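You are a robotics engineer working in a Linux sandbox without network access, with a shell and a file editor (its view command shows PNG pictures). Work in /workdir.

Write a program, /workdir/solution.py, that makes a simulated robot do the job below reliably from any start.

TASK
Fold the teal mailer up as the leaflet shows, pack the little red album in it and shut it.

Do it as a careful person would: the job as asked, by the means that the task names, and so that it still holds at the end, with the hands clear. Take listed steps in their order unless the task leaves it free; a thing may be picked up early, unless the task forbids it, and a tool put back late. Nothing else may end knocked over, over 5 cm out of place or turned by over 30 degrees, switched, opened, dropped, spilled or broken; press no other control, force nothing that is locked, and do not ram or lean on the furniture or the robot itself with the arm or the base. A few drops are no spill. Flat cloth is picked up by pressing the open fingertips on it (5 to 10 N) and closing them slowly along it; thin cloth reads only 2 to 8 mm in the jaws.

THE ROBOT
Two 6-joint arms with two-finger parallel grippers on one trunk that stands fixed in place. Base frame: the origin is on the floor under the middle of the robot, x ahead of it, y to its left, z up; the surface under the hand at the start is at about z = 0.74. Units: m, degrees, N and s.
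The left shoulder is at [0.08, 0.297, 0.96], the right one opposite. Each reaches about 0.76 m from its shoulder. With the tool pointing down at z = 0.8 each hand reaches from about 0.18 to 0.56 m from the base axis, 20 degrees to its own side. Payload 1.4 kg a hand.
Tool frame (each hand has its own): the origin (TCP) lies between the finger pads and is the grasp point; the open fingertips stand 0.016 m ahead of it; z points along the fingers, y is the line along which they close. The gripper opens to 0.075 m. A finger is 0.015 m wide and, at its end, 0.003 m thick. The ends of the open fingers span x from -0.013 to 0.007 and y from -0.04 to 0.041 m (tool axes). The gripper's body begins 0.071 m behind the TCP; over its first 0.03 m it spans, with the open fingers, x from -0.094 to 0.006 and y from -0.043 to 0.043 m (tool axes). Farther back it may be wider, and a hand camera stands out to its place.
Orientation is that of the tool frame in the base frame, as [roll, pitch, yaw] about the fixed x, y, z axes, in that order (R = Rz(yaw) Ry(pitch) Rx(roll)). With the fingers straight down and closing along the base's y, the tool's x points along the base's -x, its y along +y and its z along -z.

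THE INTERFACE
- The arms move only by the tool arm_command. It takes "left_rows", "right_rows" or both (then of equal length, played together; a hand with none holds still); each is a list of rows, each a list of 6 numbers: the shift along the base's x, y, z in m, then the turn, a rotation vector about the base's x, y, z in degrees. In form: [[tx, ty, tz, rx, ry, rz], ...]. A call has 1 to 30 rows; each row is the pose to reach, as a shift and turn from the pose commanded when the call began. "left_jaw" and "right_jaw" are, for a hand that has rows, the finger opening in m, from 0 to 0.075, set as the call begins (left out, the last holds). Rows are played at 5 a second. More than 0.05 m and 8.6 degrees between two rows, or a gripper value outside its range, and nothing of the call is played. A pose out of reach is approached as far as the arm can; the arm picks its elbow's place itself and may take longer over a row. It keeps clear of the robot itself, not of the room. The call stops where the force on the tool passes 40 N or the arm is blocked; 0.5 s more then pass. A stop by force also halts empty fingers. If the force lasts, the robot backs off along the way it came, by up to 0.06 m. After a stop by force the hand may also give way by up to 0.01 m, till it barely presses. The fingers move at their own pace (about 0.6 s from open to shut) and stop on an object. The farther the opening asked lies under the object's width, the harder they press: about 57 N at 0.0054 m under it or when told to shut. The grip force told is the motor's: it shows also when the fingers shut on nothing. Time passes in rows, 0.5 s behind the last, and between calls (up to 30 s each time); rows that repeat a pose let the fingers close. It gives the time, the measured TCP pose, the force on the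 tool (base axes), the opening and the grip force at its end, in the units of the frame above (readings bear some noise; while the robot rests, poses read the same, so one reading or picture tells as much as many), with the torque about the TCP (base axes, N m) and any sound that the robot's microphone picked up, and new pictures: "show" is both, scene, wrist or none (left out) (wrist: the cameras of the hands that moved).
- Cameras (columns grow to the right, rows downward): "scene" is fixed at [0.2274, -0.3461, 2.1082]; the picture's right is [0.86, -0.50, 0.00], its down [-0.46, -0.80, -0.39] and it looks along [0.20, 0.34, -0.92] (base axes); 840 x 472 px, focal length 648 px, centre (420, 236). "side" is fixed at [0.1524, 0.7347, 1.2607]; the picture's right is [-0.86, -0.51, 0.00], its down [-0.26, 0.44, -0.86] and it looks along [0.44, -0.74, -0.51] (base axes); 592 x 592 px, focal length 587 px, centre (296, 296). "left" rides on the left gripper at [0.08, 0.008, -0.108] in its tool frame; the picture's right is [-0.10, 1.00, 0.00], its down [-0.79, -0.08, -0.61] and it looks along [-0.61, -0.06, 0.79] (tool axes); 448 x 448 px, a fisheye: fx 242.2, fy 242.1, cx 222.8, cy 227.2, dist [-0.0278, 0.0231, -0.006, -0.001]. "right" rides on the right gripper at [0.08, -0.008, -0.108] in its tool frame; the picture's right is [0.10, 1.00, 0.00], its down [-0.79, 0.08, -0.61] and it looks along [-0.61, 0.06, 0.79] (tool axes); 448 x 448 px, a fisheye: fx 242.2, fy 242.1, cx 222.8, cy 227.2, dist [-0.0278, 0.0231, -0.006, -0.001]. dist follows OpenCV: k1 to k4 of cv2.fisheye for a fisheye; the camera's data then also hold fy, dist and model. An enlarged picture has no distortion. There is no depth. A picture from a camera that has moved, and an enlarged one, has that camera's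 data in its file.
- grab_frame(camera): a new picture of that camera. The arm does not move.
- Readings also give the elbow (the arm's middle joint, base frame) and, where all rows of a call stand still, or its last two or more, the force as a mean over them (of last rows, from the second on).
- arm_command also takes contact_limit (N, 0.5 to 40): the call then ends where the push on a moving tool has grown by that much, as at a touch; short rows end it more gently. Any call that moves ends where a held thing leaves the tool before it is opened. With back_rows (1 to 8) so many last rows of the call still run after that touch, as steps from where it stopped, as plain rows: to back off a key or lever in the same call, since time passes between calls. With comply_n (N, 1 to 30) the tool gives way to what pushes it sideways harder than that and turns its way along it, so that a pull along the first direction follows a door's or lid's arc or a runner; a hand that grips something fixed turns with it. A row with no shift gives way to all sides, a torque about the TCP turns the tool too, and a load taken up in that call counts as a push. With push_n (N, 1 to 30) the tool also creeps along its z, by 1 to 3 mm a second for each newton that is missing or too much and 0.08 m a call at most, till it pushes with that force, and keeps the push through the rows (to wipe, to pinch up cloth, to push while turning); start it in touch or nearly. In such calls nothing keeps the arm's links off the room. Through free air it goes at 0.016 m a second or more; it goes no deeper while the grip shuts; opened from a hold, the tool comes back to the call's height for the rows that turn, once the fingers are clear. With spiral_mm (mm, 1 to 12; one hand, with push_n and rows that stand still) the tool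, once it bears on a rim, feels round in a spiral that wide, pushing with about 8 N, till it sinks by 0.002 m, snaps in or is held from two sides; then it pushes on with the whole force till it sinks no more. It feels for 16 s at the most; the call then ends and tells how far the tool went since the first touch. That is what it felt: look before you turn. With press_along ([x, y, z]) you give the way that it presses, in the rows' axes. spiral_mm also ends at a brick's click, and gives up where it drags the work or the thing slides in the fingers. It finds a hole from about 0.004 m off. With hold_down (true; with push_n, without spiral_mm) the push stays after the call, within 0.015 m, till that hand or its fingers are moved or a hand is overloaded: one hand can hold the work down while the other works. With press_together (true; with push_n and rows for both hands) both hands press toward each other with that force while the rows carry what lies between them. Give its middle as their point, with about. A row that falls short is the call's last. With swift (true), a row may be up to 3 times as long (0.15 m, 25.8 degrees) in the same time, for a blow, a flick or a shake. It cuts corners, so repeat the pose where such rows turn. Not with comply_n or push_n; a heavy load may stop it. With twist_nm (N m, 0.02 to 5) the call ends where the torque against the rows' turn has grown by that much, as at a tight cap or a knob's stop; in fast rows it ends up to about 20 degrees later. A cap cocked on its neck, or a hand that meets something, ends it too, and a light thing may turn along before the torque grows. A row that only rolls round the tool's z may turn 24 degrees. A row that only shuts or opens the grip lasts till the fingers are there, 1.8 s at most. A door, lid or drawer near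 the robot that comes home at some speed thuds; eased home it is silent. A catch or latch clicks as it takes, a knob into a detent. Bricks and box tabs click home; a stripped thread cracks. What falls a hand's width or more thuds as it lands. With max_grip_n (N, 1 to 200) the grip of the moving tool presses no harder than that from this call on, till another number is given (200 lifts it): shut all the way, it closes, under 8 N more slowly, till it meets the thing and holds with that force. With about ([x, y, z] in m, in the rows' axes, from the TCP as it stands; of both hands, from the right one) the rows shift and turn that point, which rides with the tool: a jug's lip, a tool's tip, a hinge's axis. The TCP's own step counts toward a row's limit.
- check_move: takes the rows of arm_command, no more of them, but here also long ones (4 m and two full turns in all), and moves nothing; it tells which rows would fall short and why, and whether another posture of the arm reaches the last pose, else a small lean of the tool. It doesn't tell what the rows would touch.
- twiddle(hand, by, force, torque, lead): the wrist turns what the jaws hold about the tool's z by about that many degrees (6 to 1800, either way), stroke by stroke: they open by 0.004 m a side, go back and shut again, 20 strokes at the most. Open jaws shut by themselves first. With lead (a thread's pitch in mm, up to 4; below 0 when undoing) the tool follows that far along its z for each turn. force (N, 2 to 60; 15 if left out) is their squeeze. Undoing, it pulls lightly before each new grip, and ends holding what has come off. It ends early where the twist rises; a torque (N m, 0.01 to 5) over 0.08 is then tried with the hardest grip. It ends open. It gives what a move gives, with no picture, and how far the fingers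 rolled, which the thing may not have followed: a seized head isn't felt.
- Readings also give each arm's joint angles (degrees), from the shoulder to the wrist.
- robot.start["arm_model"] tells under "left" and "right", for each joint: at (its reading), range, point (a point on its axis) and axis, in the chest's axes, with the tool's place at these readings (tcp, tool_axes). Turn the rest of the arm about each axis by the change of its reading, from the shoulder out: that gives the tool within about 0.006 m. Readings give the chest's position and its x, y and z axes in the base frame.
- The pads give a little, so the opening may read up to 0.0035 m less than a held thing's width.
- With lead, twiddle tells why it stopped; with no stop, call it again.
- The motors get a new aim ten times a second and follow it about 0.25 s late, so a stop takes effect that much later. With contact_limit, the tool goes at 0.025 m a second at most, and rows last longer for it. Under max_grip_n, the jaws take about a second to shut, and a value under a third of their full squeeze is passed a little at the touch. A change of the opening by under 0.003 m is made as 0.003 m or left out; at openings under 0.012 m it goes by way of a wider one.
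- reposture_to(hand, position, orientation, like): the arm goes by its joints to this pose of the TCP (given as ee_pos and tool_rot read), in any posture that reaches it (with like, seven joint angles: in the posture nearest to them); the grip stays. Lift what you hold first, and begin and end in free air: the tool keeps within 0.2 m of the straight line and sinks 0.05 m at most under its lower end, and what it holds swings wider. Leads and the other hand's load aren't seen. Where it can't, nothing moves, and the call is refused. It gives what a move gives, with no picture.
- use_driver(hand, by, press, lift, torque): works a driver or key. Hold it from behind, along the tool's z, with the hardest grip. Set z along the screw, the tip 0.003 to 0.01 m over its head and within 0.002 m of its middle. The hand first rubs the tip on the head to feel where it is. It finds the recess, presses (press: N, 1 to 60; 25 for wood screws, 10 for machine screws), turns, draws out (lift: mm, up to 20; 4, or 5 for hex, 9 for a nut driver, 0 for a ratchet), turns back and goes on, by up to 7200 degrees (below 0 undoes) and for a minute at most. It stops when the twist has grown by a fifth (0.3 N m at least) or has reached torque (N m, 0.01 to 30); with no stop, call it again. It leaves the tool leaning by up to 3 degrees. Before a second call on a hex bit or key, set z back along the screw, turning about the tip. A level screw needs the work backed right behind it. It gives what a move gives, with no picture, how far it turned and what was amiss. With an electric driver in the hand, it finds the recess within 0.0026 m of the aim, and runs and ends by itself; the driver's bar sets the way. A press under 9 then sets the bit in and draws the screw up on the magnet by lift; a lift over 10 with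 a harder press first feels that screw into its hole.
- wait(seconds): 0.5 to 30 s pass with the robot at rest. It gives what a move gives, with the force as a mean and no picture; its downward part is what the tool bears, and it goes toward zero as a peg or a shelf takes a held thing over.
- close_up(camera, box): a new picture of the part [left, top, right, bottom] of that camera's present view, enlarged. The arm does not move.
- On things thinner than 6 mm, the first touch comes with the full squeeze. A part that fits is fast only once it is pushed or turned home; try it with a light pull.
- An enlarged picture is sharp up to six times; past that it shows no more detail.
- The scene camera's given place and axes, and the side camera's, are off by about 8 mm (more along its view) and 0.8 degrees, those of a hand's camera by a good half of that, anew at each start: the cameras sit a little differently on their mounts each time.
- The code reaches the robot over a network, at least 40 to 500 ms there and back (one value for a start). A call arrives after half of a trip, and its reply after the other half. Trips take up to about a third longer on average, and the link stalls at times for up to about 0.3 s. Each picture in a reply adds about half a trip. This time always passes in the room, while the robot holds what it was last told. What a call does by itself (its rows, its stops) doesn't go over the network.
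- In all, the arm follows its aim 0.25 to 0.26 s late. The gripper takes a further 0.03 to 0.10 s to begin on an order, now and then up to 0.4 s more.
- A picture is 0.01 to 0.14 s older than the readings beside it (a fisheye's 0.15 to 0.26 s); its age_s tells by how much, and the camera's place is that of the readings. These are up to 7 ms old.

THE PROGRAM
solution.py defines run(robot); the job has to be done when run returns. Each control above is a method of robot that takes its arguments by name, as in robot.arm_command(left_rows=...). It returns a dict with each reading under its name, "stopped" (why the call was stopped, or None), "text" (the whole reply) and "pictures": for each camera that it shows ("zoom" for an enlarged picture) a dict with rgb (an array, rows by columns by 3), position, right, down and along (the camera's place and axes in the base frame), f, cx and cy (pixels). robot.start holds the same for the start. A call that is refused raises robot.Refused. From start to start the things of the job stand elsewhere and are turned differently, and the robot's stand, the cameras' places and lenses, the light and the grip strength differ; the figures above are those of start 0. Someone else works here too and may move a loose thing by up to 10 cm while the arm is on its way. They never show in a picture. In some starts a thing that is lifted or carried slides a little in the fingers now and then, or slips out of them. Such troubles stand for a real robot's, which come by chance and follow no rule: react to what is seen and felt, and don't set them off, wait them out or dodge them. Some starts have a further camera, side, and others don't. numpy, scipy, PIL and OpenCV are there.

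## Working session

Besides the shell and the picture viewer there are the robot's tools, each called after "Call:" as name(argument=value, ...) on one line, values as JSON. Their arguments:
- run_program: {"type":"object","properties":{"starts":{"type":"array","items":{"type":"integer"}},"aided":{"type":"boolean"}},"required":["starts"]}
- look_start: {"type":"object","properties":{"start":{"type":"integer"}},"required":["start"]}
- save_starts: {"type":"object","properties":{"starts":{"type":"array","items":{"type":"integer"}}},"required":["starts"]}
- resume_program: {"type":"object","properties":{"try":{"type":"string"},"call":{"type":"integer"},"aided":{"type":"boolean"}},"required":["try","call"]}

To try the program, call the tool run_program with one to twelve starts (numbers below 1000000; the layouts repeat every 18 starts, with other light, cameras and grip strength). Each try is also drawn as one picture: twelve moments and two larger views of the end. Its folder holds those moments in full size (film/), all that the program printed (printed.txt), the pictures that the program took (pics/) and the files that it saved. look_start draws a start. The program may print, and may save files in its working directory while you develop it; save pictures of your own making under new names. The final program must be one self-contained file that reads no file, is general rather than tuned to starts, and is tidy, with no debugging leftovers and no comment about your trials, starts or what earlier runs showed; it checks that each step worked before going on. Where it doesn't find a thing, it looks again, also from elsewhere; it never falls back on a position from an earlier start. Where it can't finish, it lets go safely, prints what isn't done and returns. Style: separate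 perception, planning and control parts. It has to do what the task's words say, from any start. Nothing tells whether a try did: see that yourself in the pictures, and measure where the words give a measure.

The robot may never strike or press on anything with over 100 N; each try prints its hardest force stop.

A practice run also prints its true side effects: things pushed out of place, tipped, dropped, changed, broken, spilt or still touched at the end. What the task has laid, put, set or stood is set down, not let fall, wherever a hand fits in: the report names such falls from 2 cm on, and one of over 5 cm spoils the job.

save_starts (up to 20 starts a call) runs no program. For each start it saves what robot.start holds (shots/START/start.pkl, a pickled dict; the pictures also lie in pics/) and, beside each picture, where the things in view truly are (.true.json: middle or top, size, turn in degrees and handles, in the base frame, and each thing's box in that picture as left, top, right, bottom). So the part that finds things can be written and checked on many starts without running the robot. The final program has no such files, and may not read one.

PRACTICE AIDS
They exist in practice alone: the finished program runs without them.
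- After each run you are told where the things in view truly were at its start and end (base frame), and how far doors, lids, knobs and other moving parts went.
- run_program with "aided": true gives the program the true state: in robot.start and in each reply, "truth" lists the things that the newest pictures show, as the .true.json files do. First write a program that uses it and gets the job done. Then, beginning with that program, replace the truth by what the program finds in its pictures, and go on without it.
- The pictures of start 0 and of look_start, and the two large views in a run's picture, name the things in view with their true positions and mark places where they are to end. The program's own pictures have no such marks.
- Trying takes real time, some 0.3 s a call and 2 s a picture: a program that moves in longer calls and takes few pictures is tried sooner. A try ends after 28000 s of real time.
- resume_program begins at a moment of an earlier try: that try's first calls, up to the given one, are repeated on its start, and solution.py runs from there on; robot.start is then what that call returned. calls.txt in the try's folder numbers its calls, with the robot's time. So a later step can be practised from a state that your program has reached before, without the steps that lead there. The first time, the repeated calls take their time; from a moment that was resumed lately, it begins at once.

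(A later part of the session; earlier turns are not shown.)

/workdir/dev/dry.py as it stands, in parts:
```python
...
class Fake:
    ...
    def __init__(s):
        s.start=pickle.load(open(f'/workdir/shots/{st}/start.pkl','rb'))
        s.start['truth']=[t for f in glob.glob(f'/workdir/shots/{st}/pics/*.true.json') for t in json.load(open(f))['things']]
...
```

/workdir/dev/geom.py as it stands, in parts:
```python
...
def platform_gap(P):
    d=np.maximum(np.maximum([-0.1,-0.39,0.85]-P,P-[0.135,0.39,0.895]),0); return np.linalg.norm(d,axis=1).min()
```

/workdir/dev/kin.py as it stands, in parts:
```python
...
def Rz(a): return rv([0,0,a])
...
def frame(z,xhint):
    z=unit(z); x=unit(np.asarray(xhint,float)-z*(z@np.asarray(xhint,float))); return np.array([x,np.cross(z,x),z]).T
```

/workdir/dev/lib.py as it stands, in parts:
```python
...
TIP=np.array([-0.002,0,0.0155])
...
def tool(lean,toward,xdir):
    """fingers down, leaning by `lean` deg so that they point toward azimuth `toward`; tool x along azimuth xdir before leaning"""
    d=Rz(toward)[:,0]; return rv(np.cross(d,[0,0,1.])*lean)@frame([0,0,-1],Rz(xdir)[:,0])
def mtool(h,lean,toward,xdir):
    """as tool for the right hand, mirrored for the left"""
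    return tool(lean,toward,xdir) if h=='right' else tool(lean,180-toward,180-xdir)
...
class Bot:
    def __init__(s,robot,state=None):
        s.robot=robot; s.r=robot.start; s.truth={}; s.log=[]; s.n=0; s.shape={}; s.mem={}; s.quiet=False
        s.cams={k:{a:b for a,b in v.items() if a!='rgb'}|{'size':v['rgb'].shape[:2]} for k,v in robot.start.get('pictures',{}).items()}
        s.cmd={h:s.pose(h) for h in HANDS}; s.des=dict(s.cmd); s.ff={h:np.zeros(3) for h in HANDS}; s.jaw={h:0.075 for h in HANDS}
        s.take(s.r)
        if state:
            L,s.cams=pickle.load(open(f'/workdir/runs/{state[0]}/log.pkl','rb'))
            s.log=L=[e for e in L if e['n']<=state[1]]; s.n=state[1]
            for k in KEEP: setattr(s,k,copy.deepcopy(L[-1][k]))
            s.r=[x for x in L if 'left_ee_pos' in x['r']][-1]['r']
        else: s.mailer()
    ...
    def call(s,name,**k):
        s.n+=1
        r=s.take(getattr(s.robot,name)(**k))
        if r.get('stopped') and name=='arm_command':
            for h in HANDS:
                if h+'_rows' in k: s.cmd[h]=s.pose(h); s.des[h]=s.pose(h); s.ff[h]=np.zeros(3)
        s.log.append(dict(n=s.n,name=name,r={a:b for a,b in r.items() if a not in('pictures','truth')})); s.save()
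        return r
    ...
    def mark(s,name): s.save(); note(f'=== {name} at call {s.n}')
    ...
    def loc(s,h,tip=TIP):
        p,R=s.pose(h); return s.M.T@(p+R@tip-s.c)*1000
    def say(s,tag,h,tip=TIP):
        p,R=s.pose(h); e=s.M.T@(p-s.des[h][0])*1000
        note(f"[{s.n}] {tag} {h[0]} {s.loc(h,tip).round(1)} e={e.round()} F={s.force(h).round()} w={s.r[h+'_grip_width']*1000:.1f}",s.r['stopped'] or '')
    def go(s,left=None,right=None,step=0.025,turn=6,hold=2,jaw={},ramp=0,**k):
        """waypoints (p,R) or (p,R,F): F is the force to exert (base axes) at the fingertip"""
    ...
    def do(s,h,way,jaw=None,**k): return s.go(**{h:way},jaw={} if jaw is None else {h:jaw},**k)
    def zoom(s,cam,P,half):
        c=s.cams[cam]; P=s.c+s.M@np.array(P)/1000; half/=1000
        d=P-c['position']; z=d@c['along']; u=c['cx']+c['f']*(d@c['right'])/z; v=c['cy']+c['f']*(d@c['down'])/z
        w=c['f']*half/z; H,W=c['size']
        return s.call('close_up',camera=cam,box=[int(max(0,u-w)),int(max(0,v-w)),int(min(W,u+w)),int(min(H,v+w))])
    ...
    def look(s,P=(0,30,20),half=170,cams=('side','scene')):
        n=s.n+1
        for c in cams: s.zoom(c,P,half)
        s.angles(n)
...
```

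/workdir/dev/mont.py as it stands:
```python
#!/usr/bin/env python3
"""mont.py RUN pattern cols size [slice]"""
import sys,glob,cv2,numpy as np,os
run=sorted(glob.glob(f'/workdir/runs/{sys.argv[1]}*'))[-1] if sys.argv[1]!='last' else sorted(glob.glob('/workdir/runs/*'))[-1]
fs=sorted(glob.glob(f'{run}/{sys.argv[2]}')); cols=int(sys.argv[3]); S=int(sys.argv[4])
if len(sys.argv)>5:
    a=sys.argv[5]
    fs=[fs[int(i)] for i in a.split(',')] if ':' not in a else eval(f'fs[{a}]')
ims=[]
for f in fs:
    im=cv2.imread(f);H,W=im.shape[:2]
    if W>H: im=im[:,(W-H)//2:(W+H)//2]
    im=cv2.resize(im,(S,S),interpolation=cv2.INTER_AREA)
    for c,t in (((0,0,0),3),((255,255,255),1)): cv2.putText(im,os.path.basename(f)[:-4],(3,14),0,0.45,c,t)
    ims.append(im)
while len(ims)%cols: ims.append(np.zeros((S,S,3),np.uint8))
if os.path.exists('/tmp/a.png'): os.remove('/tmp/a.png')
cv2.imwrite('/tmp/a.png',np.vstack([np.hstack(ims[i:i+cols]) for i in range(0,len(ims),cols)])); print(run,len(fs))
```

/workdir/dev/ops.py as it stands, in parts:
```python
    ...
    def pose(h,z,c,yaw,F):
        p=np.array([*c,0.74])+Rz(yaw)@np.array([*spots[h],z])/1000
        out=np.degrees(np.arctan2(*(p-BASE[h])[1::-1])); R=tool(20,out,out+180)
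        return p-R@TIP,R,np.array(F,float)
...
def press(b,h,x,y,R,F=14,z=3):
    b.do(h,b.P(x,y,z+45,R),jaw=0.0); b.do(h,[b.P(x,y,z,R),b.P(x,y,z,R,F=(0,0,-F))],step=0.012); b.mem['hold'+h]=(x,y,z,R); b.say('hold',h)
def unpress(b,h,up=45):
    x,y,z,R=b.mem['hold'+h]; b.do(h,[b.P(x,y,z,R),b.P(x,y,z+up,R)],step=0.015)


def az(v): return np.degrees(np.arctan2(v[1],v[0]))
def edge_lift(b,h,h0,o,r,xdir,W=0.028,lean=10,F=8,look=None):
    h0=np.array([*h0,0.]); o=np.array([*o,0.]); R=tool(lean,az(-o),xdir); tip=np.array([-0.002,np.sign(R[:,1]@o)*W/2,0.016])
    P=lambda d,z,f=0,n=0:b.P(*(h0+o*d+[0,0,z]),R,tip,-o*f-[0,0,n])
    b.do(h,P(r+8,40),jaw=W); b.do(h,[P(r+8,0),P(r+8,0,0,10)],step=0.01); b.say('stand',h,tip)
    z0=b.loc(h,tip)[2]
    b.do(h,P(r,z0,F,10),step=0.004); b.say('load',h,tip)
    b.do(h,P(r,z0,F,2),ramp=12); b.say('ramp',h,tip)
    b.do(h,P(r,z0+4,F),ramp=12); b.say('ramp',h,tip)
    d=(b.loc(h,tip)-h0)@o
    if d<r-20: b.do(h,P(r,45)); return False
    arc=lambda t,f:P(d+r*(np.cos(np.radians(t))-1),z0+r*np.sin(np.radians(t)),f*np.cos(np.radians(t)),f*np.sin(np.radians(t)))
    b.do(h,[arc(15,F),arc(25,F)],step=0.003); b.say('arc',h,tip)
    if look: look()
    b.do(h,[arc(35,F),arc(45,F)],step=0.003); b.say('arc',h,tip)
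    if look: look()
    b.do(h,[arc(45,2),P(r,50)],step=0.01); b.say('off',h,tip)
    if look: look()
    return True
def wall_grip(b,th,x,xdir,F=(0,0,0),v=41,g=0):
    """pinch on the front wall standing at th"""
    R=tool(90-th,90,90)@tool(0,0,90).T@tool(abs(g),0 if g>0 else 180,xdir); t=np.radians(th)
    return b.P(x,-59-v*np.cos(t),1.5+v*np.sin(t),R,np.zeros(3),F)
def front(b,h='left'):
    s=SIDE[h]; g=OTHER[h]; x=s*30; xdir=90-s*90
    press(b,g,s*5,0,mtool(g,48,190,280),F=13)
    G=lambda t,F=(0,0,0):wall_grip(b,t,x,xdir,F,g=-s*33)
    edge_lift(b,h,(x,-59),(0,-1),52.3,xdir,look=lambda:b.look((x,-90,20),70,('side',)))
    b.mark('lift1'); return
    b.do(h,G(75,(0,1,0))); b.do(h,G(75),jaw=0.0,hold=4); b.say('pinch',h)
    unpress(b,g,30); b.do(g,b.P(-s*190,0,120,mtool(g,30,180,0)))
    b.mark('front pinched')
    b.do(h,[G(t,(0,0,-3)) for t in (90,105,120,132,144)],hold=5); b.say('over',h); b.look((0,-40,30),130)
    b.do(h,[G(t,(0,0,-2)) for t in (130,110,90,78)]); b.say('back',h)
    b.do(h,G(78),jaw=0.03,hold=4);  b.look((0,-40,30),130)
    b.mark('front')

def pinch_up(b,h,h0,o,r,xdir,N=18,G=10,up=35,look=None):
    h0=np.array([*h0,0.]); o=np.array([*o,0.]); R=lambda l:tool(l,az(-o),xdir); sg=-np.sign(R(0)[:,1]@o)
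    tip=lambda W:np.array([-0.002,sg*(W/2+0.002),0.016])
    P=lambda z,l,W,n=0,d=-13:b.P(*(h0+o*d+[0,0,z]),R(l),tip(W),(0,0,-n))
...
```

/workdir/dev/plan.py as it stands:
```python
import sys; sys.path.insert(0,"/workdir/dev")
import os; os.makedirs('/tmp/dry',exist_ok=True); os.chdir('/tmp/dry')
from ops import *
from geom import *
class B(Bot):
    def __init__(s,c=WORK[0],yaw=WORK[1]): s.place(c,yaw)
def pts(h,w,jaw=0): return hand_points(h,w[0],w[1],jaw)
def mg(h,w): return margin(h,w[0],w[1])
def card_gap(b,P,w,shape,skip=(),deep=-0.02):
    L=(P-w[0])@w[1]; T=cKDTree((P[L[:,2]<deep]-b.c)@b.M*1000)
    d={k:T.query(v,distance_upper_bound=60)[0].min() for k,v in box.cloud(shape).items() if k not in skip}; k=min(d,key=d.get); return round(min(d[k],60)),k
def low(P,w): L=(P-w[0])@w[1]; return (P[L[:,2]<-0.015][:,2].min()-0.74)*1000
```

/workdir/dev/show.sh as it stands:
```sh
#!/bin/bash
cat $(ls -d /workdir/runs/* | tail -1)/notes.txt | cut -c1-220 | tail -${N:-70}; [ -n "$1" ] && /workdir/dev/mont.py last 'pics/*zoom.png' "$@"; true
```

View /tmp/a.png

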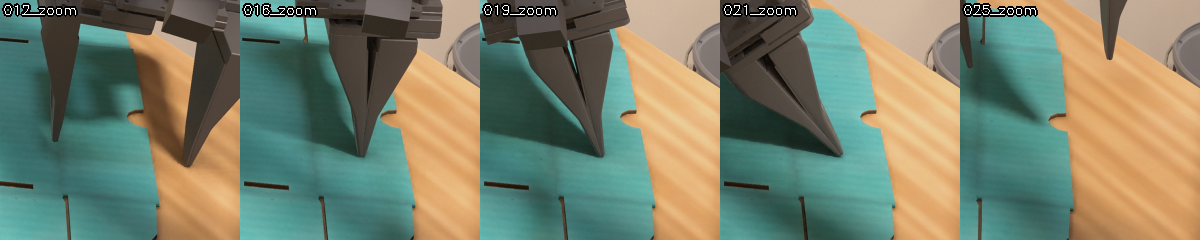

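```bash
cd /workdir; cat > dev/rect4.py <<'E'
import sys; sys.path.insert(0,'/workdir/dev')
import pickle,cv2,numpy as np,box
from kin import *
def view(st,poses,S=330):
    c=pickle.load(open(f'/workdir/shots/{st}/start.pkl','rb'))['pictures']['scene']
    xs=np.linspace(0.95,0.05,int(0.9*S)); ys=np.linspace(0.55,-0.45,S)
    X,Y=np.meshgrid(xs,ys,indexing='ij'); d=np.dstack([X,Y,0*X+0.74])-c['position']; z=d@c['along']
    im=cv2.remap(np.ascontiguousarray(c['rgb'][...,::-1]),(c['cx']+c['f']*(d@c['right'])/z).astype('f4'),(c['cy']+c['f']*(d@c['down'])/z).astype('f4'),1)
    for (cc,yaw),col in zip(poses,((0,0,255),(255,0,0))):
        m=np.zeros(im.shape[:2],'u1')
        for k,v in box.PANELS.items():
            P=np.array(v[3])/1000@Rz(yaw)[:2,:2].T+cc
            cv2.fillPoly(m,[np.c_[(0.55-P[:,1])*S,(0.95-P[:,0])*S].round().astype('i4')],1)
        cv2.drawContours(im,cv2.findContours(m,0,1)[0],-1,col,1)
    cv2.putText(im,str(st),(3,14),0,0.5,(255,255,255),2); return im
if __name__=='__main__':
    ims=[view(s,[((0.38,0.07),-80)],250) for s in range(18)]
    cv2.imwrite('/tmp/a.png',np.vstack([np.hstack(ims[i:i+6]) for i in (0,6,12)]))
E
python3 dev/rect4.py
```

```text
(no output)
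```

View /tmp/a.png

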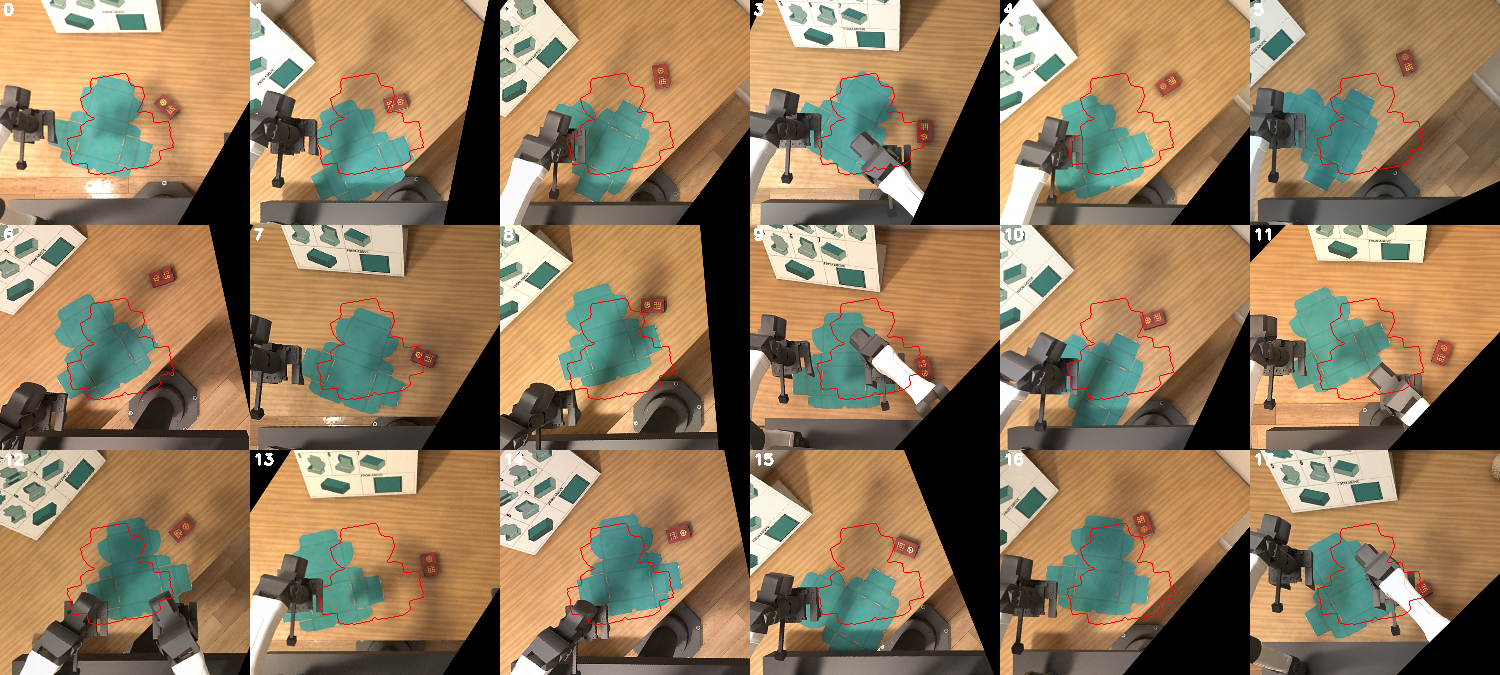

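```bash
cd /workdir; python3 - <<'E'
s=open('dev/ops.py').read()
s=s[:s.index('def az(v)')]+'''
def az(v): return np.degrees(np.arctan2(v[1],v[0]))
def park(b,h):
    p=np.array([0.30,-0.25 if h=='right' else 0.37,0.90]); a=az(p-BASE[h])
    b.do(h,(p,tool(0,0,a+180)),step=0.04,turn=8,hold=0)
cs=lambda a:(np.cos(np.radians(a)),np.sin(np.radians(a)))
def pad(W): return np.array([-0.002,W/2,0.016])
def flap_pose(b,lean,W):
    R=tool(lean,0,-90)
    return lambda d,z,f=0,n=0:b.P(-d,0,z,R,pad(W),(f,0,-n))
def slide(b,P,W,a,e,F):
    h='left'; b.mem['at'+h]=pad(W)
    b.do(h,P(a,30),jaw=W); b.do(h,[P(a,0),P(a,0,0,9)],step=0.01); b.say('stand',h,pad(W))
    z0=b.loc(h,pad(W))[2]
    b.do(h,P(e,z0,F,9),step=0.004)
    b.do(h,P(e,z0,F,1),ramp=12); b.say('ramp',h,pad(W))
    b.do(h,P(e,z0+4,F),ramp=10); b.say('ramp',h,pad(W))
    return z0
def flap_up(b):
    h='left'; W=0.04; P=flap_pose(b,12,W); F=6; look=lambda:b.look((-180,0,25),70,('side',))
    press(b,'right',-30,0,tool(40,190,280),F=13)
    z0=slide(b,P,W,214,204,F); d=-b.loc(h,pad(W))[0]
    arc=lambda t:P(d+80*(cs(t)[0]-1),z0+80*cs(t)[1],F*cs(t)[0],F*cs(t)[1])
    b.do(h,[arc(t) for t in (10,20,30,40)],step=0.003); b.say('arc',h,pad(W)); look()
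    b.do(h,[P(d-18,z0+52),P(215,60)],step=0.01); look(); b.mark('flap_up')
def flap_pinch(b):
    h='left'; W=0.04; P=flap_pose(b,45,W); look=lambda:b.look((-180,0,25),70,('side',))
    z0=slide(b,P,W,214,190,3); look()
    b.do(h,P(176,10,1),step=0.005); b.mem.pop('at'+h)
    b.do(h,flap_pose(b,45,0.003)(176,16),jaw=0.0,ramp=3,hold=3); b.say('pinch',h); look(); b.mark('flap_pinch')
def front(b):
    unpress(b,'right',30); RR=tool(45,100,10)
    b.do('right',[b.P(120,-80,90,tool(40,150,0)),b.P(35,-150,45,RR)])
    b.do('left',b.P(-172,0,85,rv([-8,0,0])@tool(55,0,-90)),step=0.012); b.look((-30,-30,30),170); b.mark('lifted')
    b.do('right',[b.P(35,-135,12,RR),b.P(35,-92,10,RR)],step=0.012); b.say('under','right')
    b.do('left',b.P(-172,0,30,tool(55,0,-90)),step=0.012); b.do('left',b.P(-172,0,30,tool(55,0,-90)),jaw=0.03)
    b.do('left',[b.P(-225,0,45,tool(55,0,-90)),b.P(-200,0,110,tool(48,-10,-100)),b.P(-40,10,80,tool(48,-10,-100))],step=0.03); b.look((-30,-30,30),170); b.mark('propped')
    press(b,'left',-15,10,tool(48,-10,-100),F=13)
    def A(t,lean): c,s=cs(t); return b.P(35,-59-42*c-5*s,1.5+42*s-5*c,tool(lean,100,10))
    b.do('right',[A(30,45),A(50,42),A(70,38),A(90,35),A(110,30),A(125,25),A(140,20),A(146,20)],step=0.008,hold=5); b.say('over','right'); b.look((0,-40,30),130)
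    b.do('right',[A(120,25),A(90,35),A(60,40),b.P(35,-110,90,RR)],step=0.015); unpress(b,'left'); b.look((0,-40,30),130); b.mark('front')
'''
open('dev/ops.py','w').write(s)
E
cat > solution.py <<'E'
import sys; sys.path.insert(0,'/workdir/dev')
from ops import *
def run(robot):
    b=Bot(robot,('022_start14',5))
    flap_up(b); flap_pinch(b); front(b)
E
dev/dry.py 14
```

```text
call 27: platform 0 
call 28: platform 0 
call 31: platform 0 
call 32: platform 0 
call 33: platform 0 
call 34: platform 0 
call 37: platform 0 
call 38: platform 0 
call 39: platform 0 
dry ok 45 calls
```

```bash
cd /workdir/dev; python3 - <<'E'
from plan import *
for c,yaw in (((.38,.07),-80),((.41,.07),-80)):
 b=B(c,yaw); out=[]
 for lean in (35,45,55):
  for tw in (90,110,125,140):
   for dx in (-90,90,180,0):
    W=[b.P(35-np.cos(np.radians(tw))*e,-92-np.sin(np.radians(tw))*e,10,tool(lean,tw,tw+dx)) for e in (0,30)]
    m=min(mg('right',w) for w in W)
    if m>5:
        P=[pts('right',w) for w in W]; g=min(platform_gap(p) for p in P)*1000
        if g>5: out.append((lean,tw,dx,round(m),round(g),round(low(P[0],W[0]))))
 print(c,out)
E
```

```text
(0.38, 0.07) [(35, 90, 180, 49, 10, 32), (35, 110, 180, 39, 22, 32), (35, 125, 180, 36, 33, 32), (35, 140, -90, 26, 20, 30), (35, 140, 90, 30, 9, 30), (35, 140, 180, 36, 59, 32), (45, 90, 180, 43, 5, 21), (45, 110, 180, 31, 16, 21), (45, 125, 180, 26, 33, 21), (45, 140, 90, 23, 5, 25), (45, 140, 180, 26, 43, 21), (55, 140, 90, 14, 5, 20), (55, 140, 180, 19, 9, -6)]
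(0.41, 0.07) [(35, 90, -90, 57, 14, 30), (35, 90, 180, 51, 28, 32), (35, 110, -90, 42, 18, 30), (35, 110, 90, 10, 28, 30), (35, 110, 180, 43, 37, 32), (35, 125, -90, 34, 31, 30), (35, 125, 90, 29, 28, 30), (35, 125, 180, 40, 54, 32), (35, 140, -90, 23, 41, 30), (35, 140, 90, 36, 39, 30), (35, 140, 180, 41, 85, 32), (45, 90, 180, 45, 26, 21), (45, 110, 90, 11, 10, 25), (45, 110, 180, 34, 40, 21), (45, 125, 90, 23, 19, 25), (45, 125, 180, 30, 46, 21), (45, 140, -90, 23, 8, 25), (45, 140, 90, 28, 32, 25), (45, 140, 180, 31, 63, 21), (55, 110, 180, 27, 6, -6), (55, 125, 180, 23, 9, -6), (55, 140, 90, 21, 33, 20), (55, 140, 180, 23, 31, -6)]
```

```bash
cd /workdir/dev; python3 - <<'E'
from plan import *
def wall_grip(b,th,x,xdir,F=(0,0,0),v=41,g=0):
    R=rv([90-th,0,0])@tool(abs(g),0 if g>0 else 180,xdir); t=np.radians(th)
    return b.P(x,-59-v*np.cos(t),1.5+v*np.sin(t),R,np.zeros(3),F)
for c,yaw in (((.38,.07),-80),((.35,.07),-80),((.36,.05),-90),((.34,.07),-90)):
 b=B(c,yaw); out=[]
 for g in (30,40,50):
  for x in (40,70):
   for xd in (0,180):
    W=[wall_grip(b,t,x,xd,g=-g) for t in (60,90,120,132,143)]
    m=[round(mg('right',w)) for w in W]
    if min(m)>-6: out.append((g,x,xd,m,round(low(pts('right',W[-1]),W[-1])),round(platform_gap(pts('right',W[0]))*1000)))
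 print(c,yaw,*out,sep='\n   ')
E
```

```text
(0.38, 0.07)
   -80
   (40, 40, 180, [3, 0, 5, 8, 0], -12, 62)
   (40, 70, 180, [7, 6, 10, 13, -2], -12, 67)
   (50, 40, 180, [3, -1, 2, 5, 9], -24, 71)
   (50, 70, 180, [8, 6, 9, 12, 9], -24, 77)
(0.35, 0.07)
   -80
   (30, 40, 180, [-3, -3, 3, 7, -2], 1, 35)
   (30, 70, 180, [1, 2, 8, 11, -2], 1, 38)
   (40, 40, 180, [-1, -3, 2, 5, 9], -12, 34)
   (40, 70, 180, [4, 3, 8, 11, 8], -12, 38)
   (50, 40, 0, [24, 47, 32, 27, 11], 4, 24)
   (50, 40, 180, [0, -4, -2, 1, 6], -24, 41)
   (50, 70, 0, [19, 45, 32, 28, 7], 4, 27)
   (50, 70, 180, [5, 3, 6, 9, 12], -24, 46)
(0.36, 0.05)
   -90
   (30, 40, 0, [34, 56, 41, 21, -2], 25, 37)
   (30, 70, 0, [28, 51, 40, 21, 0], 25, 37)
   (40, 40, 0, [27, 48, 40, 33, 17], 18, 32)
   (40, 70, 0, [21, 43, 40, 34, 14], 18, 32)
   (50, 40, 0, [22, 41, 33, 27, 21], 4, 14)
   (50, 70, 0, [16, 36, 32, 27, 22], 4, 13)
(0.34, 0.07)
   -90
   (30, 40, 0, [37, 56, 45, 27, 6], 25, 20)
   (30, 70, 0, [30, 50, 45, 27, 7], 25, 20)
   (40, 40, 0, [29, 47, 40, 33, 26], 18, 20)
   (40, 70, 0, [23, 42, 40, 33, 23], 18, 20)
   (50, 40, 0, [23, 40, 34, 27, 21], 4, 10)
   (50, 70, 0, [17, 35, 33, 27, 21], 4, 11)
```

```bash
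cd /workdir; python3 - <<'E'
s=open('dev/ops.py').read()
s=s[:s.index('def front(b)')]+'''
def wall_R(h,th,g): return rv([90-th,0,0])@mtool(h,g,180,0)
def wall_grip(b,h,th,x,g,F=(0,0,0),v=41,back=0):
    c,s=cs(th); R=wall_R(h,th,g)
    return b.P(x,-59-v*c,1.5+v*s,R,np.array([0,0,back/1000]),F)
def front(b):
    h='right'; unpress(b,h,30); RR=wall_R(h,50,35)
    b.do(h,[b.P(120,-60,110,tool(40,150,0)),b.P(35,-78,72,RR,TIP+[0,0,0.05])],jaw=0.07)
    b.do('left',b.P(-172,0,96,rv([-20,0,0])@tool(55,0,-90)),step=0.012); b.look((-30,-30,50),170); b.mark('lifted')
    b.do(h,b.P(35,-78,72,RR),step=0.012); b.do(h,b.P(35,-78,72,RR),jaw=0.0,hold=4); b.say('pinch',h); b.look((-30,-30,50),170)
    b.do('left',b.P(-172,0,96,rv([-20,0,0])@tool(55,0,-90)),jaw=0.04)
    b.go(left=[b.P(-235,0,120,tool(50,0,-90))],right=[wall_grip(b,h,65,44,35)],step=0.012)
    b.do(h,[wall_grip(b,h,t,44,35,(0,0,-2)) for t in (80,105)]); b.say('fold',h); b.look((0,-40,30),150)
    b.do(h,[wall_grip(b,h,t,44,35) for t in (80,55)]); b.do(h,wall_grip(b,h,55,44,35),jaw=0.03,hold=3); b.look((0,-40,30),150); b.mark('front')
'''
s=s.replace("(176,16),jaw","(169,20),jaw")
open('dev/ops.py','w').write(s)
E
dev/dry.py 14
```

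```text
dry ok 43 calls
```

Call:
resume_program(try="022_start14", call=5, aided=true)

```text
start 14: the program ran to its end; ended at 82 s after 38 calls; force stops 1, the hardest at 40 N; side effects: none; picture: runs/029_start14/film.png
truly, at the start (base frame, m): teal mailer middle [0.43, 0.047, 0.741], turned -79.0 degrees; little red album middle [0.632, -0.148, 0.751], turned -163.0 degrees; teal mailer inside top [0.434, 0.048, 0.743], turned -79.0 degrees; teal mailer left front ear middle [0.326, 0.145, 0.741], turned to -0.0 degrees (shut 90.0, open 0.0); teal mailer front wall middle [0.347, 0.031, 0.741], turned to 0.0 degrees (shut 90.0, open 0.0); teal mailer left outer wall middle [0.408, 0.165, 0.741], turned to -0.0 degrees (shut 90.0, open 0.0); teal mailer left wall top middle [0.402, 0.194, 0.741], turned to 0.0 degrees (shut 90.0, open 0.0); teal mailer left inner wall middle [0.397, 0.223, 0.741], turned to 0.0 degrees (shut 90.0, open 0.0); teal mailer right front ear middle [0.369, -0.083, 0.741], turned to -0.0 degrees (shut 90.0, open 0.0); teal mailer left back ear middle [0.491, 0.177, 0.741], turned to 0.0 degrees (shut 90.0, open 0.0); teal mailer back wall middle [0.515, 0.063, 0.741], turned to -0.0 degrees (shut 90.0, open 0.0); teal mailer right outer wall middle [0.453, -0.071, 0.741], turned to -0.0 degrees (shut 90.0, open 0.0); teal mailer right wall top middle [0.458, -0.1, 0.741], turned to 0.0 degrees (shut 90.0, open 0.0); teal mailer right back ear middle [0.535, -0.051, 0.741], turned to 0.0 degrees (shut 90.0, open 0.0); teal mailer right inner wall middle [0.464, -0.129, 0.741], turned to 0.0 degrees (shut 90.0, open 0.0); teal mailer left lid wing middle [0.579, 0.178, 0.741], turned to 0.0 degrees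 (shut 90.0, open 0.0)
truly, at the end (base frame, m): teal mailer middle [0.382, 0.084, 0.742], turned -82.0 degrees; little red album middle [0.632, -0.148, 0.751], turned -163.0 degrees; teal mailer inside top [0.386, 0.085, 0.743], turned -82.0 degrees; teal mailer front wall middle [0.298, 0.072, 0.742], turned to -0.0 degrees (shut 90.0, open 0.0); teal mailer right front ear middle [0.315, -0.043, 0.742], turned to 0.5 degrees (shut 90.0, open 0.0); teal mailer left inner wall middle [0.356, 0.261, 0.747], turned to 0.8 degrees (shut 90.0, open 0.0); teal mailer right outer wall middle [0.399, -0.035, 0.742], turned to 0.4 degrees (shut 90.0, open 0.0); teal mailer left wall top middle [0.361, 0.232, 0.742], turned to 8.5 degrees (shut 90.0, open 0.0); teal mailer right wall top middle [0.404, -0.064, 0.742], turned to 1.1 degrees (shut 90.0, open 0.0); teal mailer left outer wall middle [0.365, 0.203, 0.742], turned to -0.4 degrees (shut 90.0, open 0.0); teal mailer left front ear middle [0.282, 0.187, 0.742], turned to -0.2 degrees (shut 90.0, open 0.0); teal mailer back wall middle [0.467, 0.096, 0.742], turned to -0.5 degrees (shut 90.0, open 0.0); teal mailer right inner wall middle [0.408, -0.093, 0.743], turned to 1.2 degrees (shut 90.0, open 0.0); teal mailer right back ear middle [0.482, -0.019, 0.742], turned to 1.3 degrees (shut 90.0, open 0.0); teal mailer left back ear middle [0.449, 0.211, 0.742], turned to 0.0 degrees (shut 90.0, open 0.0); teal mailer lid middle [0.55, 0.108, 0.742], turned to 0.3 degrees (shut 90.0, open 0.0)
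truly, parts that move: teal mailer left front ear turns from 90 (shut) to 0 (open) degrees: -0 at the start, -0.2 to 0.1 on the way, -0.2 at the end; teal mailer front wall turns from 90 (shut) to 0 (open) degrees: 0 at the start, 0 to 0.1 on the way, -0 at the end; teal mailer left outer wall turns from 90 (shut) to 0 (open) degrees: -0 at the start, -0.4 to 9.5 on the way, -0.4 at the end; teal mailer left wall top turns from 90 (shut) to 0 (open) degrees: 0 at the start, 0 to 21.3 on the way, 8.5 at the end; teal mailer left inner wall turns from 90 (shut) to 0 (open) degrees: 0 at the start, -0.7 to 14.6 on the way, 0.8 at the end; teal mailer right front ear turns from 90 (shut) to 0 (open) degrees: -0 at the start, -0 to 0.5 on the way, 0.5 at the end; teal mailer left back ear turns from 90 (shut) to 0 (open) degrees: 0 at the start, 0 to 0.1 on the way, 0 at the end; teal mailer back wall turns from 90 (shut) to 0 (open) degrees: -0 at the start, -0.5 to 5.2 on the way, -0.5 at the end
```

```bash
cd /workdir; dev/show.sh 6 250 1:
```

```text
[7] hold r [-27.2  -4.1   3.7] e=[ 3. -4.  1.] F=[ 1. -1. 17.] w=0.0 
[9] stand l [-216.4   -9.5   -1.3] e=[-2. -9. -1.] F=[ 0. -1. 13.] w=39.8 
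[11] ramp l [-201.7   -6.4   -0.8] e=[ 2. -6.  1.] F=[-5. -2.  5.] w=40.5 
[12] ramp l [-201.3   -6.1    2.9] e=[ 3. -6.  0.] F=[-4. -1. -3.] w=40.5 
[13] arc l [-186.    -5.6   47.1] e=[-3. -5. -3.] F=[-5. -2.  1.] w=40.5 
       liw=14 low=10 lwt=21 [0. 0. 1.] 0 0
       lwt=5 [0. 0. 1.] 0 0
=== flap_up at call 16
[18] stand l [-214.8   -8.6   -1.7] e=[-1. -8. -2.] F=[-2.  0. 12.] w=39.3 
   ! 20 ['stopped in row 7 (left hand): the force on the tool passed its limit at 40 N (the readings are from after the stop); the commanded pose is now the measured one']
[20] ramp l [-203.8   -4.4   -0.2] e=[0. 0. 0.] F=[ 0. -1.  0.] w=40.0 stopped in row 7 (left hand): the force on the tool passed its limit at 40 N (the readings are from after the stop); the commanded pose is now the me
[21] ramp l [-189.4   -0.8    3.3] e=[ 0. -1.  1.] F=[-2. -2.  1.] w=40.0 
       low=3 lwt=8 [ 1. -0.  1.] 0 0
[24] pinch l [-166.6   -2.8   23.9] e=[ 1. -3.  2.] F=[ 2. -2.  1.] w=2.1 
       liw=15 low=8 lwt=21 [0. 1. 2.] 0 0
=== flap_pinch at call 25
       bw=5 liw=8 low=7 lwt=17 [-10.  -0.  60.] -1 19
=== lifted at call 30
[32] pinch r [  3.6 -61.  138.3] e=[-31.  20.  68.] F=[ 1. -1.  2.] w=0.0 
       bw=5 liw=8 low=7 lwt=17 [-10.  -1.  60.] -1 19
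[37] fold r [  3.1 -35.8  96. ] e=[-30.  18.  65.] F=[ 1. -5. -0.] w=0.0 
       lwt=8 [-20.  -5.   2.] -2 0
       lwt=8 [-20.  -5.   2.] -2 0
=== front at call 43
/workdir/runs/029_start14 12
```

View /tmp/a.png

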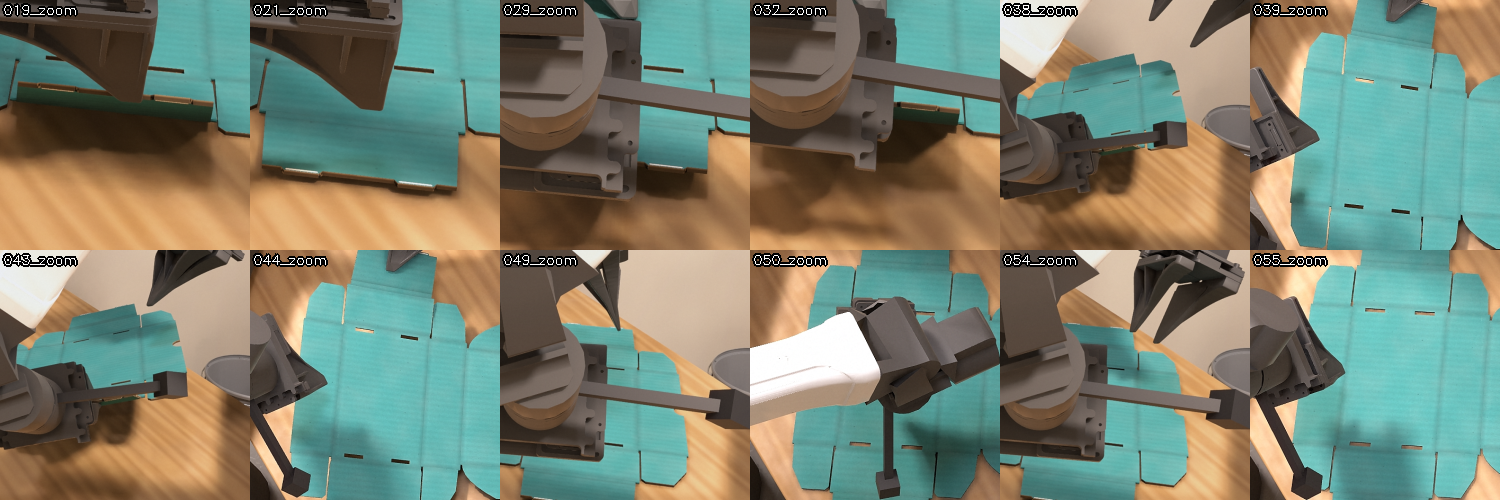

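```bash
cd /workdir; python3 - <<'E'
s=open('dev/lib.py').read()
s=s.replace("if h+'_rows' in k: s.cmd[h]=s.pose(h);","s.cmd[h]=s.pose(h);")
s=s.replace("s.r['stopped'] or '')","(s.r['stopped'] or '')[:30])")
open('dev/lib.py','w').write(s)
s=open('dev/ops.py').read()
s=s.replace("P(d+80*(cs(t)[0]-1),z0+80*cs(t)[1],","P(d+58*(cs(t)[0]-1),z0+60*cs(t)[1],").replace("for t in (10,20,30,40)],step=0.003)","for t in (15,30,45,55,65)],step=0.004,hold=6)")
s=s.replace("[P(d-18,z0+52),P(215,60)]","[P(d-33,z0+58),P(d-20,z0+66),P(230,60)]")
a=s.index("def flap_pinch"); e=s.index("def wall_R")
s=s[:a]+'''def flap_pinch(b):
    h='left'; W=0.04; P=flap_pose(b,52,W); look=lambda:b.look((-180,0,25),70,('side',)); b.mem.pop('at'+h)
    b.do(h,[P(222,25),P(208,8),P(178,8)],step=0.01,turn=8); b.say('scoop',h,pad(W))
    b.do(h,flap_pose(b,52,0.003)(173,18),jaw=0.0,ramp=3,hold=3); b.say('pinch',h); look(); b.mark('flap_pinch')
'''+s[e:]
open('dev/ops.py','w').write(s)
E
dev/dry.py 14
```

```text
dry ok 37 calls
```

Call:
resume_program(try="022_start14", call=5, aided=true)

```text
start 14: the program ran to its end; ended at 73 s after 32 calls; force stops 0; side effects: none; picture: runs/030_start14/film.png
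truly, at the start (base frame, m): teal mailer middle [0.43, 0.047, 0.741], turned -79.0 degrees; little red album middle [0.632, -0.148, 0.751], turned -163.0 degrees; teal mailer inside top [0.434, 0.048, 0.743], turned -79.0 degrees; teal mailer left front ear middle [0.326, 0.145, 0.741], turned to -0.0 degrees (shut 90.0, open 0.0); teal mailer front wall middle [0.347, 0.031, 0.741], turned to 0.0 degrees (shut 90.0, open 0.0); teal mailer left outer wall middle [0.408, 0.165, 0.741], turned to -0.0 degrees (shut 90.0, open 0.0); teal mailer left wall top middle [0.402, 0.194, 0.741], turned to 0.0 degrees (shut 90.0, open 0.0); teal mailer left inner wall middle [0.397, 0.223, 0.741], turned to 0.0 degrees (shut 90.0, open 0.0); teal mailer right front ear middle [0.369, -0.083, 0.741], turned to -0.0 degrees (shut 90.0, open 0.0); teal mailer left back ear middle [0.491, 0.177, 0.741], turned to 0.0 degrees (shut 90.0, open 0.0); teal mailer back wall middle [0.515, 0.063, 0.741], turned to -0.0 degrees (shut 90.0, open 0.0); teal mailer right outer wall middle [0.453, -0.071, 0.741], turned to -0.0 degrees (shut 90.0, open 0.0); teal mailer right wall top middle [0.458, -0.1, 0.741], turned to 0.0 degrees (shut 90.0, open 0.0); teal mailer right back ear middle [0.535, -0.051, 0.741], turned to 0.0 degrees (shut 90.0, open 0.0); teal mailer right inner wall middle [0.464, -0.129, 0.741], turned to 0.0 degrees (shut 90.0, open 0.0); teal mailer left lid wing middle [0.579, 0.178, 0.741], turned to 0.0 degrees (shut 90.0, open 0.0)
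truly, at the end (base frame, m): teal mailer middle [0.377, 0.068, 0.742], turned -78.0 degrees; little red album middle [0.632, -0.148, 0.751], turned -163.0 degrees; teal mailer inside top [0.38, 0.069, 0.743], turned -78.0 degrees; teal mailer front wall middle [0.302, 0.052, 0.762], turned to 49.8 degrees (shut 90.0, open 0.0); teal mailer right front ear middle [0.326, -0.061, 0.761], turned to 0.0 degrees (shut 90.0, open 0.0); teal mailer right outer wall middle [0.401, -0.05, 0.742], turned to 0.5 degrees (shut 90.0, open 0.0); teal mailer right wall top middle [0.407, -0.079, 0.742], turned to 0.2 degrees (shut 90.0, open 0.0); teal mailer left inner wall middle [0.34, 0.242, 0.751], turned to 1.0 degrees (shut 90.0, open 0.0); teal mailer right inner wall middle [0.413, -0.108, 0.742], turned to 0.0 degrees (shut 90.0, open 0.0); teal mailer left wall top middle [0.346, 0.214, 0.743], turned to 14.9 degrees (shut 90.0, open 0.0); teal mailer left front ear middle [0.279, 0.166, 0.761], turned to 0.0 degrees (shut 90.0, open 0.0); teal mailer back wall middle [0.46, 0.085, 0.742], turned to 0.0 degrees (shut 90.0, open 0.0); teal mailer right back ear middle [0.483, -0.029, 0.742], turned to 1.3 degrees (shut 90.0, open 0.0); teal mailer left outer wall middle [0.352, 0.185, 0.742], turned to 0.1 degrees (shut 90.0, open 0.0); teal mailer left back ear middle [0.435, 0.198, 0.742], turned to 0.1 degrees (shut 90.0, open 0.0); teal mailer left lid wing middle [0.523, 0.202, 0.742], turned to 0.4 degrees (shut 90.0, open 0.0)
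truly, parts that move: teal mailer left front ear turns from 90 (shut) to 0 (open) degrees: -0 at the start, -0 to -0 on the way, 0 at the end; teal mailer front wall turns from 90 (shut) to 0 (open) degrees: 0 at the start, 0 to 97.1 on the way, 49.8 at the end; teal mailer left outer wall turns from 90 (shut) to 0 (open) degrees: -0 at the start, -0.1 to 13 on the way, 0.1 at the end; teal mailer left wall top turns from 90 (shut) to 0 (open) degrees: 0 at the start, 0 to 34.7 on the way, 14.9 at the end; teal mailer left inner wall turns from 90 (shut) to 0 (open) degrees: 0 at the start, -0.6 to 14.8 on the way, 1 at the end; teal mailer right front ear turns from 90 (shut) to 0 (open) degrees: -0 at the start, -0 to -0 on the way, 0 at the end; teal mailer left back ear turns from 90 (shut) to 0 (open) degrees: 0 at the start, 0 to 0.1 on the way, 0.1 at the end; teal mailer back wall turns from 90 (shut) to 0 (open) degrees: -0 at the start, -0 to 6.8 on the way, 0 at the end
```

```bash
cd /workdir; dev/show.sh 6 230 1:
```

```text
[7] hold r [-27.2  -4.1   3.7] e=[ 3. -4.  1.] F=[ 1. -1. 17.] w=0.0 
[9] stand l [-216.3   -9.2   -1.3] e=[-2. -9. -1.] F=[-0. -0. 13.] w=39.8 
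[11] ramp l [-201.6   -6.    -0.7] e=[ 2. -5.  1.] F=[-5. -3.  4.] w=40.5 
[12] ramp l [-201.2   -5.6    3.7] e=[ 3. -5.  1.] F=[-5. -0. -3.] w=40.5 
[13] arc l [-181.2   -5.1   46.1] e=[-12.  -5.  -8.] F=[-4. -1.  1.] w=40.3 
       liw=15 low=4 lwt=35 [0. 0. 1.] 0 0
       lwt=13 [0. 0. 1.] 0 0
=== flap_up at call 16
[17] scoop l [-179.7   -3.7    6.4] e=[-2. -4. -2.] F=[-2.  1. -2.] w=40.0 
[18] pinch l [-169.3   -2.6   19.9] e=[ 3. -2.  0.] F=[ 3. -3.  1.] w=2.1 
       liw=8 low=4 lwt=25 [0. 0. 1.] 0 0
=== flap_pinch at call 19
       bw=4 liw=5 low=4 lwt=22 [-3. -2. 62.] -1 18
=== lifted at call 24
[26] pinch r [ 35.5 -71.6  77. ] e=[0. 6. 5.] F=[ 2. -1.  2.] w=2.3 
       bw=6 fw=26 low=13 lwt=18 [-8. -4. 55.] 0 19
[31] fold r [ 35.4 -42.9  25.9] e=[ 2.  8. -4.] F=[ 1. -2.  2.] w=2.3 
       fw=97 lwt=15 rbe=2 [-10.  14.   5.] 1 2
       fw=50 lwt=15 [ -5. -12.   2.] 2 0
=== front at call 37
/workdir/runs/030_start14 11
```

View /tmp/a.png

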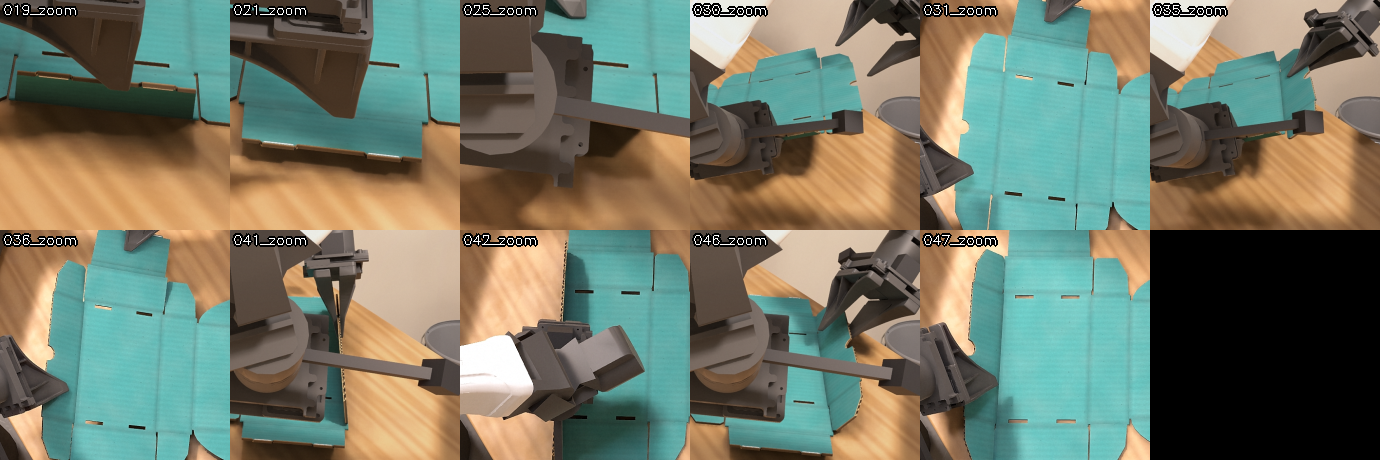

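```bash
cd /workdir/dev; cat >> ops.py <<'E'
def back_grip(b,th,u,v,g,F=(0,0,0),back=0,pitch=0,lift=0):
    """left hand on the back wall's corner or ear; th is the crease angle, pitch that of the base about the front hinge"""
    c,s=cs(th); V=np.array([0,c,s]); X=np.array([1.,0,0]); cg,sg=cs(g); T=rv([pitch,0,0]); o=np.array([0,-59,1.5])
    p=T@(np.array([-u,59,1.5])+v*V-o)+o+[0,0,lift]
    return b.P(*p,T@frame(sg*X-cg*V,cg*X+sg*V),TIP+[0,0,back/1000],F)
E
python3 - <<'E'
from plan import *
for c,yaw in (((.38,.07),-80),((.36,.05),-60),((.36,.05),-45),((.35,.04),-30)):
 b=B(c,yaw); print(c,yaw)
 for u,v,g in ((80,40,45),(133,24,27),(130,22,35)):
    W=[back_grip(b,0,u,v,g,pitch=25,lift=10,back=50),back_grip(b,0,u,v,g,pitch=25,lift=10),back_grip(b,10,u,v,g,pitch=25,lift=10)]+[back_grip(b,t,u,v,g) for t in (45,60,90,120,135,143)]
    P=[pts('left',w,.003) for w in W]
    print('  ',u,v,g,[round(mg('left',w)) for w in W],[round(low(p,w)) for p,w in zip(P,W)][3:],round(min(platform_gap(p) for p in P)*1000),card_gap(b,P[5],W[5],dict(bw=90),deep=-0.071), 'R',[round(mg('right',wall_grip(b,'right',t,44,35))) for t in (51,76)])
E
```

```text
(0.38, 0.07) -80
   80 40 45 [-99, -29, -13, 5, 20, 17, 17, 15, -2] [-3, 11, 28, 11, -3, -11] 54 (12, 'llw') R [28, 48]
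   133 24 27 [-99, -99, -26, -6, 18, 22, 22, 15, -1] [13, 29, 40, 29, 13, 3] 32 (13, 'llw') R [28, 48]
   130 22 35 [-99, -35, -18, -1, 22, 25, 25, 19, 2] [-1, 13, 31, 13, -1, -9] 43 (17, 'llw') R [28, 48]
(0.36, 0.05) -60
   80 40 45 [4, 6, -1, -5, -10, -15, -12, -27, -40] [-3, 11, 28, 11, -3, -11] 0 (12, 'llw') R [22, 38]
   133 24 27 [-11, 1, 12, 10, 4, -5, -10, -15, -34] [13, 29, 40, 29, 13, 3] 0 (13, 'llw') R [22, 38]
   130 22 35 [-4, 7, 12, 9, 4, -4, -6, -32, -48] [-1, 13, 31, 13, -1, -9] 0 (17, 'llw') R [22, 38]
(0.36, 0.05) -45
   80 40 45 [1, -23, -31, -32, -36, -38, -33, -28, -28] [-3, 11, 28, 11, -3, -11] 0 (12, 'llw') R [13, 15]
   133 24 27 [10, 7, 0, -5, -15, -30, -43, -49, -52] [13, 29, 40, 29, 13, 3] 0 (13, 'llw') R [13, 15]
   130 22 35 [14, 4, -4, -9, -17, -29, -36, -36, -35] [-1, 13, 31, 13, -1, -9] 0 (17, 'llw') R [13, 15]
(0.35, 0.04) -30
   80 40 45 [-38, -39, -45, -52, -54, -56, -56, -55, -54] [-3, 11, 28, 11, -3, -11] 0 (12, 'llw') R [-18, -8]
   133 24 27 [4, -18, -30, -36, -49, -54, -32, -20, -12] [13, 29, 40, 29, 13, 3] 0 (13, 'llw') R [-18, -8]
   130 22 35 [1, -35, -45, -47, -56, -53, -37, -27, -20] [-1, 13, 31, 13, -1, -9] 0 (17, 'llw') R [-18, -8]
```

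```bash
cd /workdir/dev; python3 - <<'E'
from plan import *
for u,v,g in ((133,24,27),):
  for th,pitch,lift in ((8,30,10),(10,35,30),(50,0,0),(70,0,0),(90,0,0),(120,0,0),(135,0,0),(143,0,0)):
    out=[]
    for cx in (.33,.36,.39):
     for cy in (.0,.04,.08):
      for yaw in range(-90,-44,5):
        b=B((cx,cy),yaw)
        W=[back_grip(b,th,u,v,g,pitch=pitch,lift=lift,back=k) for k in ((0,50) if pitch else (0,))]
        m=min(mg('left',w) for w in W)
        if m>5:
            pg=min(platform_gap(pts('left',w,.003)) for w in W)*1000
            if pitch:
                w=wall_grip(b,'right',76-pitch,44,35); w=(w[0]+[0,0,lift/1000],w[1]); pg=min(pg,1000*platform_gap(pts('right',w))); m=min(m,mg('right',w))
            if pg>10: out.append((round(m),round(pg),cx,cy,yaw))
    print(th,pitch,sorted(out)[::-1][:6])
E
```

```text
8 30 [(11, 40, 0.33, 0.08, -50), (9, 66, 0.36, 0.08, -50), (8, 25, 0.33, 0.08, -55), (8, 16, 0.33, 0.04, -60), (7, 93, 0.39, 0.08, -50), (7, 59, 0.33, 0.08, -45)]
10 35 [(9, 22, 0.33, 0.08, -55), (7, 40, 0.36, 0.08, -55), (7, 34, 0.33, 0.08, -50), (7, 17, 0.33, 0.04, -60), (6, 26, 0.36, 0.04, -60), (5, 56, 0.36, 0.08, -50)]
50 0 [(21, 172, 0.33, 0.08, -70), (20, 201, 0.36, 0.08, -70), (19, 194, 0.33, 0.08, -75), (18, 224, 0.36, 0.04, -75), (18, 194, 0.33, 0.04, -75), (18, 150, 0.33, 0.08, -65)]
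70 0 [(30, 237, 0.33, 0.08, -90), (30, 215, 0.33, 0.08, -85), (29, 239, 0.36, 0.08, -85), (27, 237, 0.33, 0.04, -90), (27, 236, 0.36, 0.04, -90), (26, 193, 0.33, 0.08, -80)]
90 0 [(34, 233, 0.36, 0.08, -90), (34, 211, 0.33, 0.08, -90), (33, 241, 0.39, 0.08, -90), (30, 190, 0.33, 0.08, -85), (29, 234, 0.39, 0.08, -85), (29, 220, 0.36, 0.08, -85)]
120 0 [(34, 167, 0.39, 0.08, -90), (33, 138, 0.36, 0.08, -90), (29, 143, 0.39, 0.08, -85), (27, 164, 0.39, 0.04, -90), (27, 136, 0.36, 0.04, -90), (27, 115, 0.36, 0.08, -85)]
135 0 [(29, 109, 0.39, 0.08, -90), (27, 108, 0.39, 0.04, -90), (23, 85, 0.39, 0.08, -85), (22, 84, 0.39, 0.04, -85), (22, 80, 0.36, 0.08, -90), (21, 103, 0.39, 0.0, -90)]
143 0 [(21, 85, 0.39, 0.08, -90), (16, 86, 0.39, 0.04, -90), (14, 80, 0.39, 0.0, -90), (14, 55, 0.36, 0.08, -90), (12, 62, 0.39, 0.08, -85), (8, 61, 0.39, 0.04, -85)]
```

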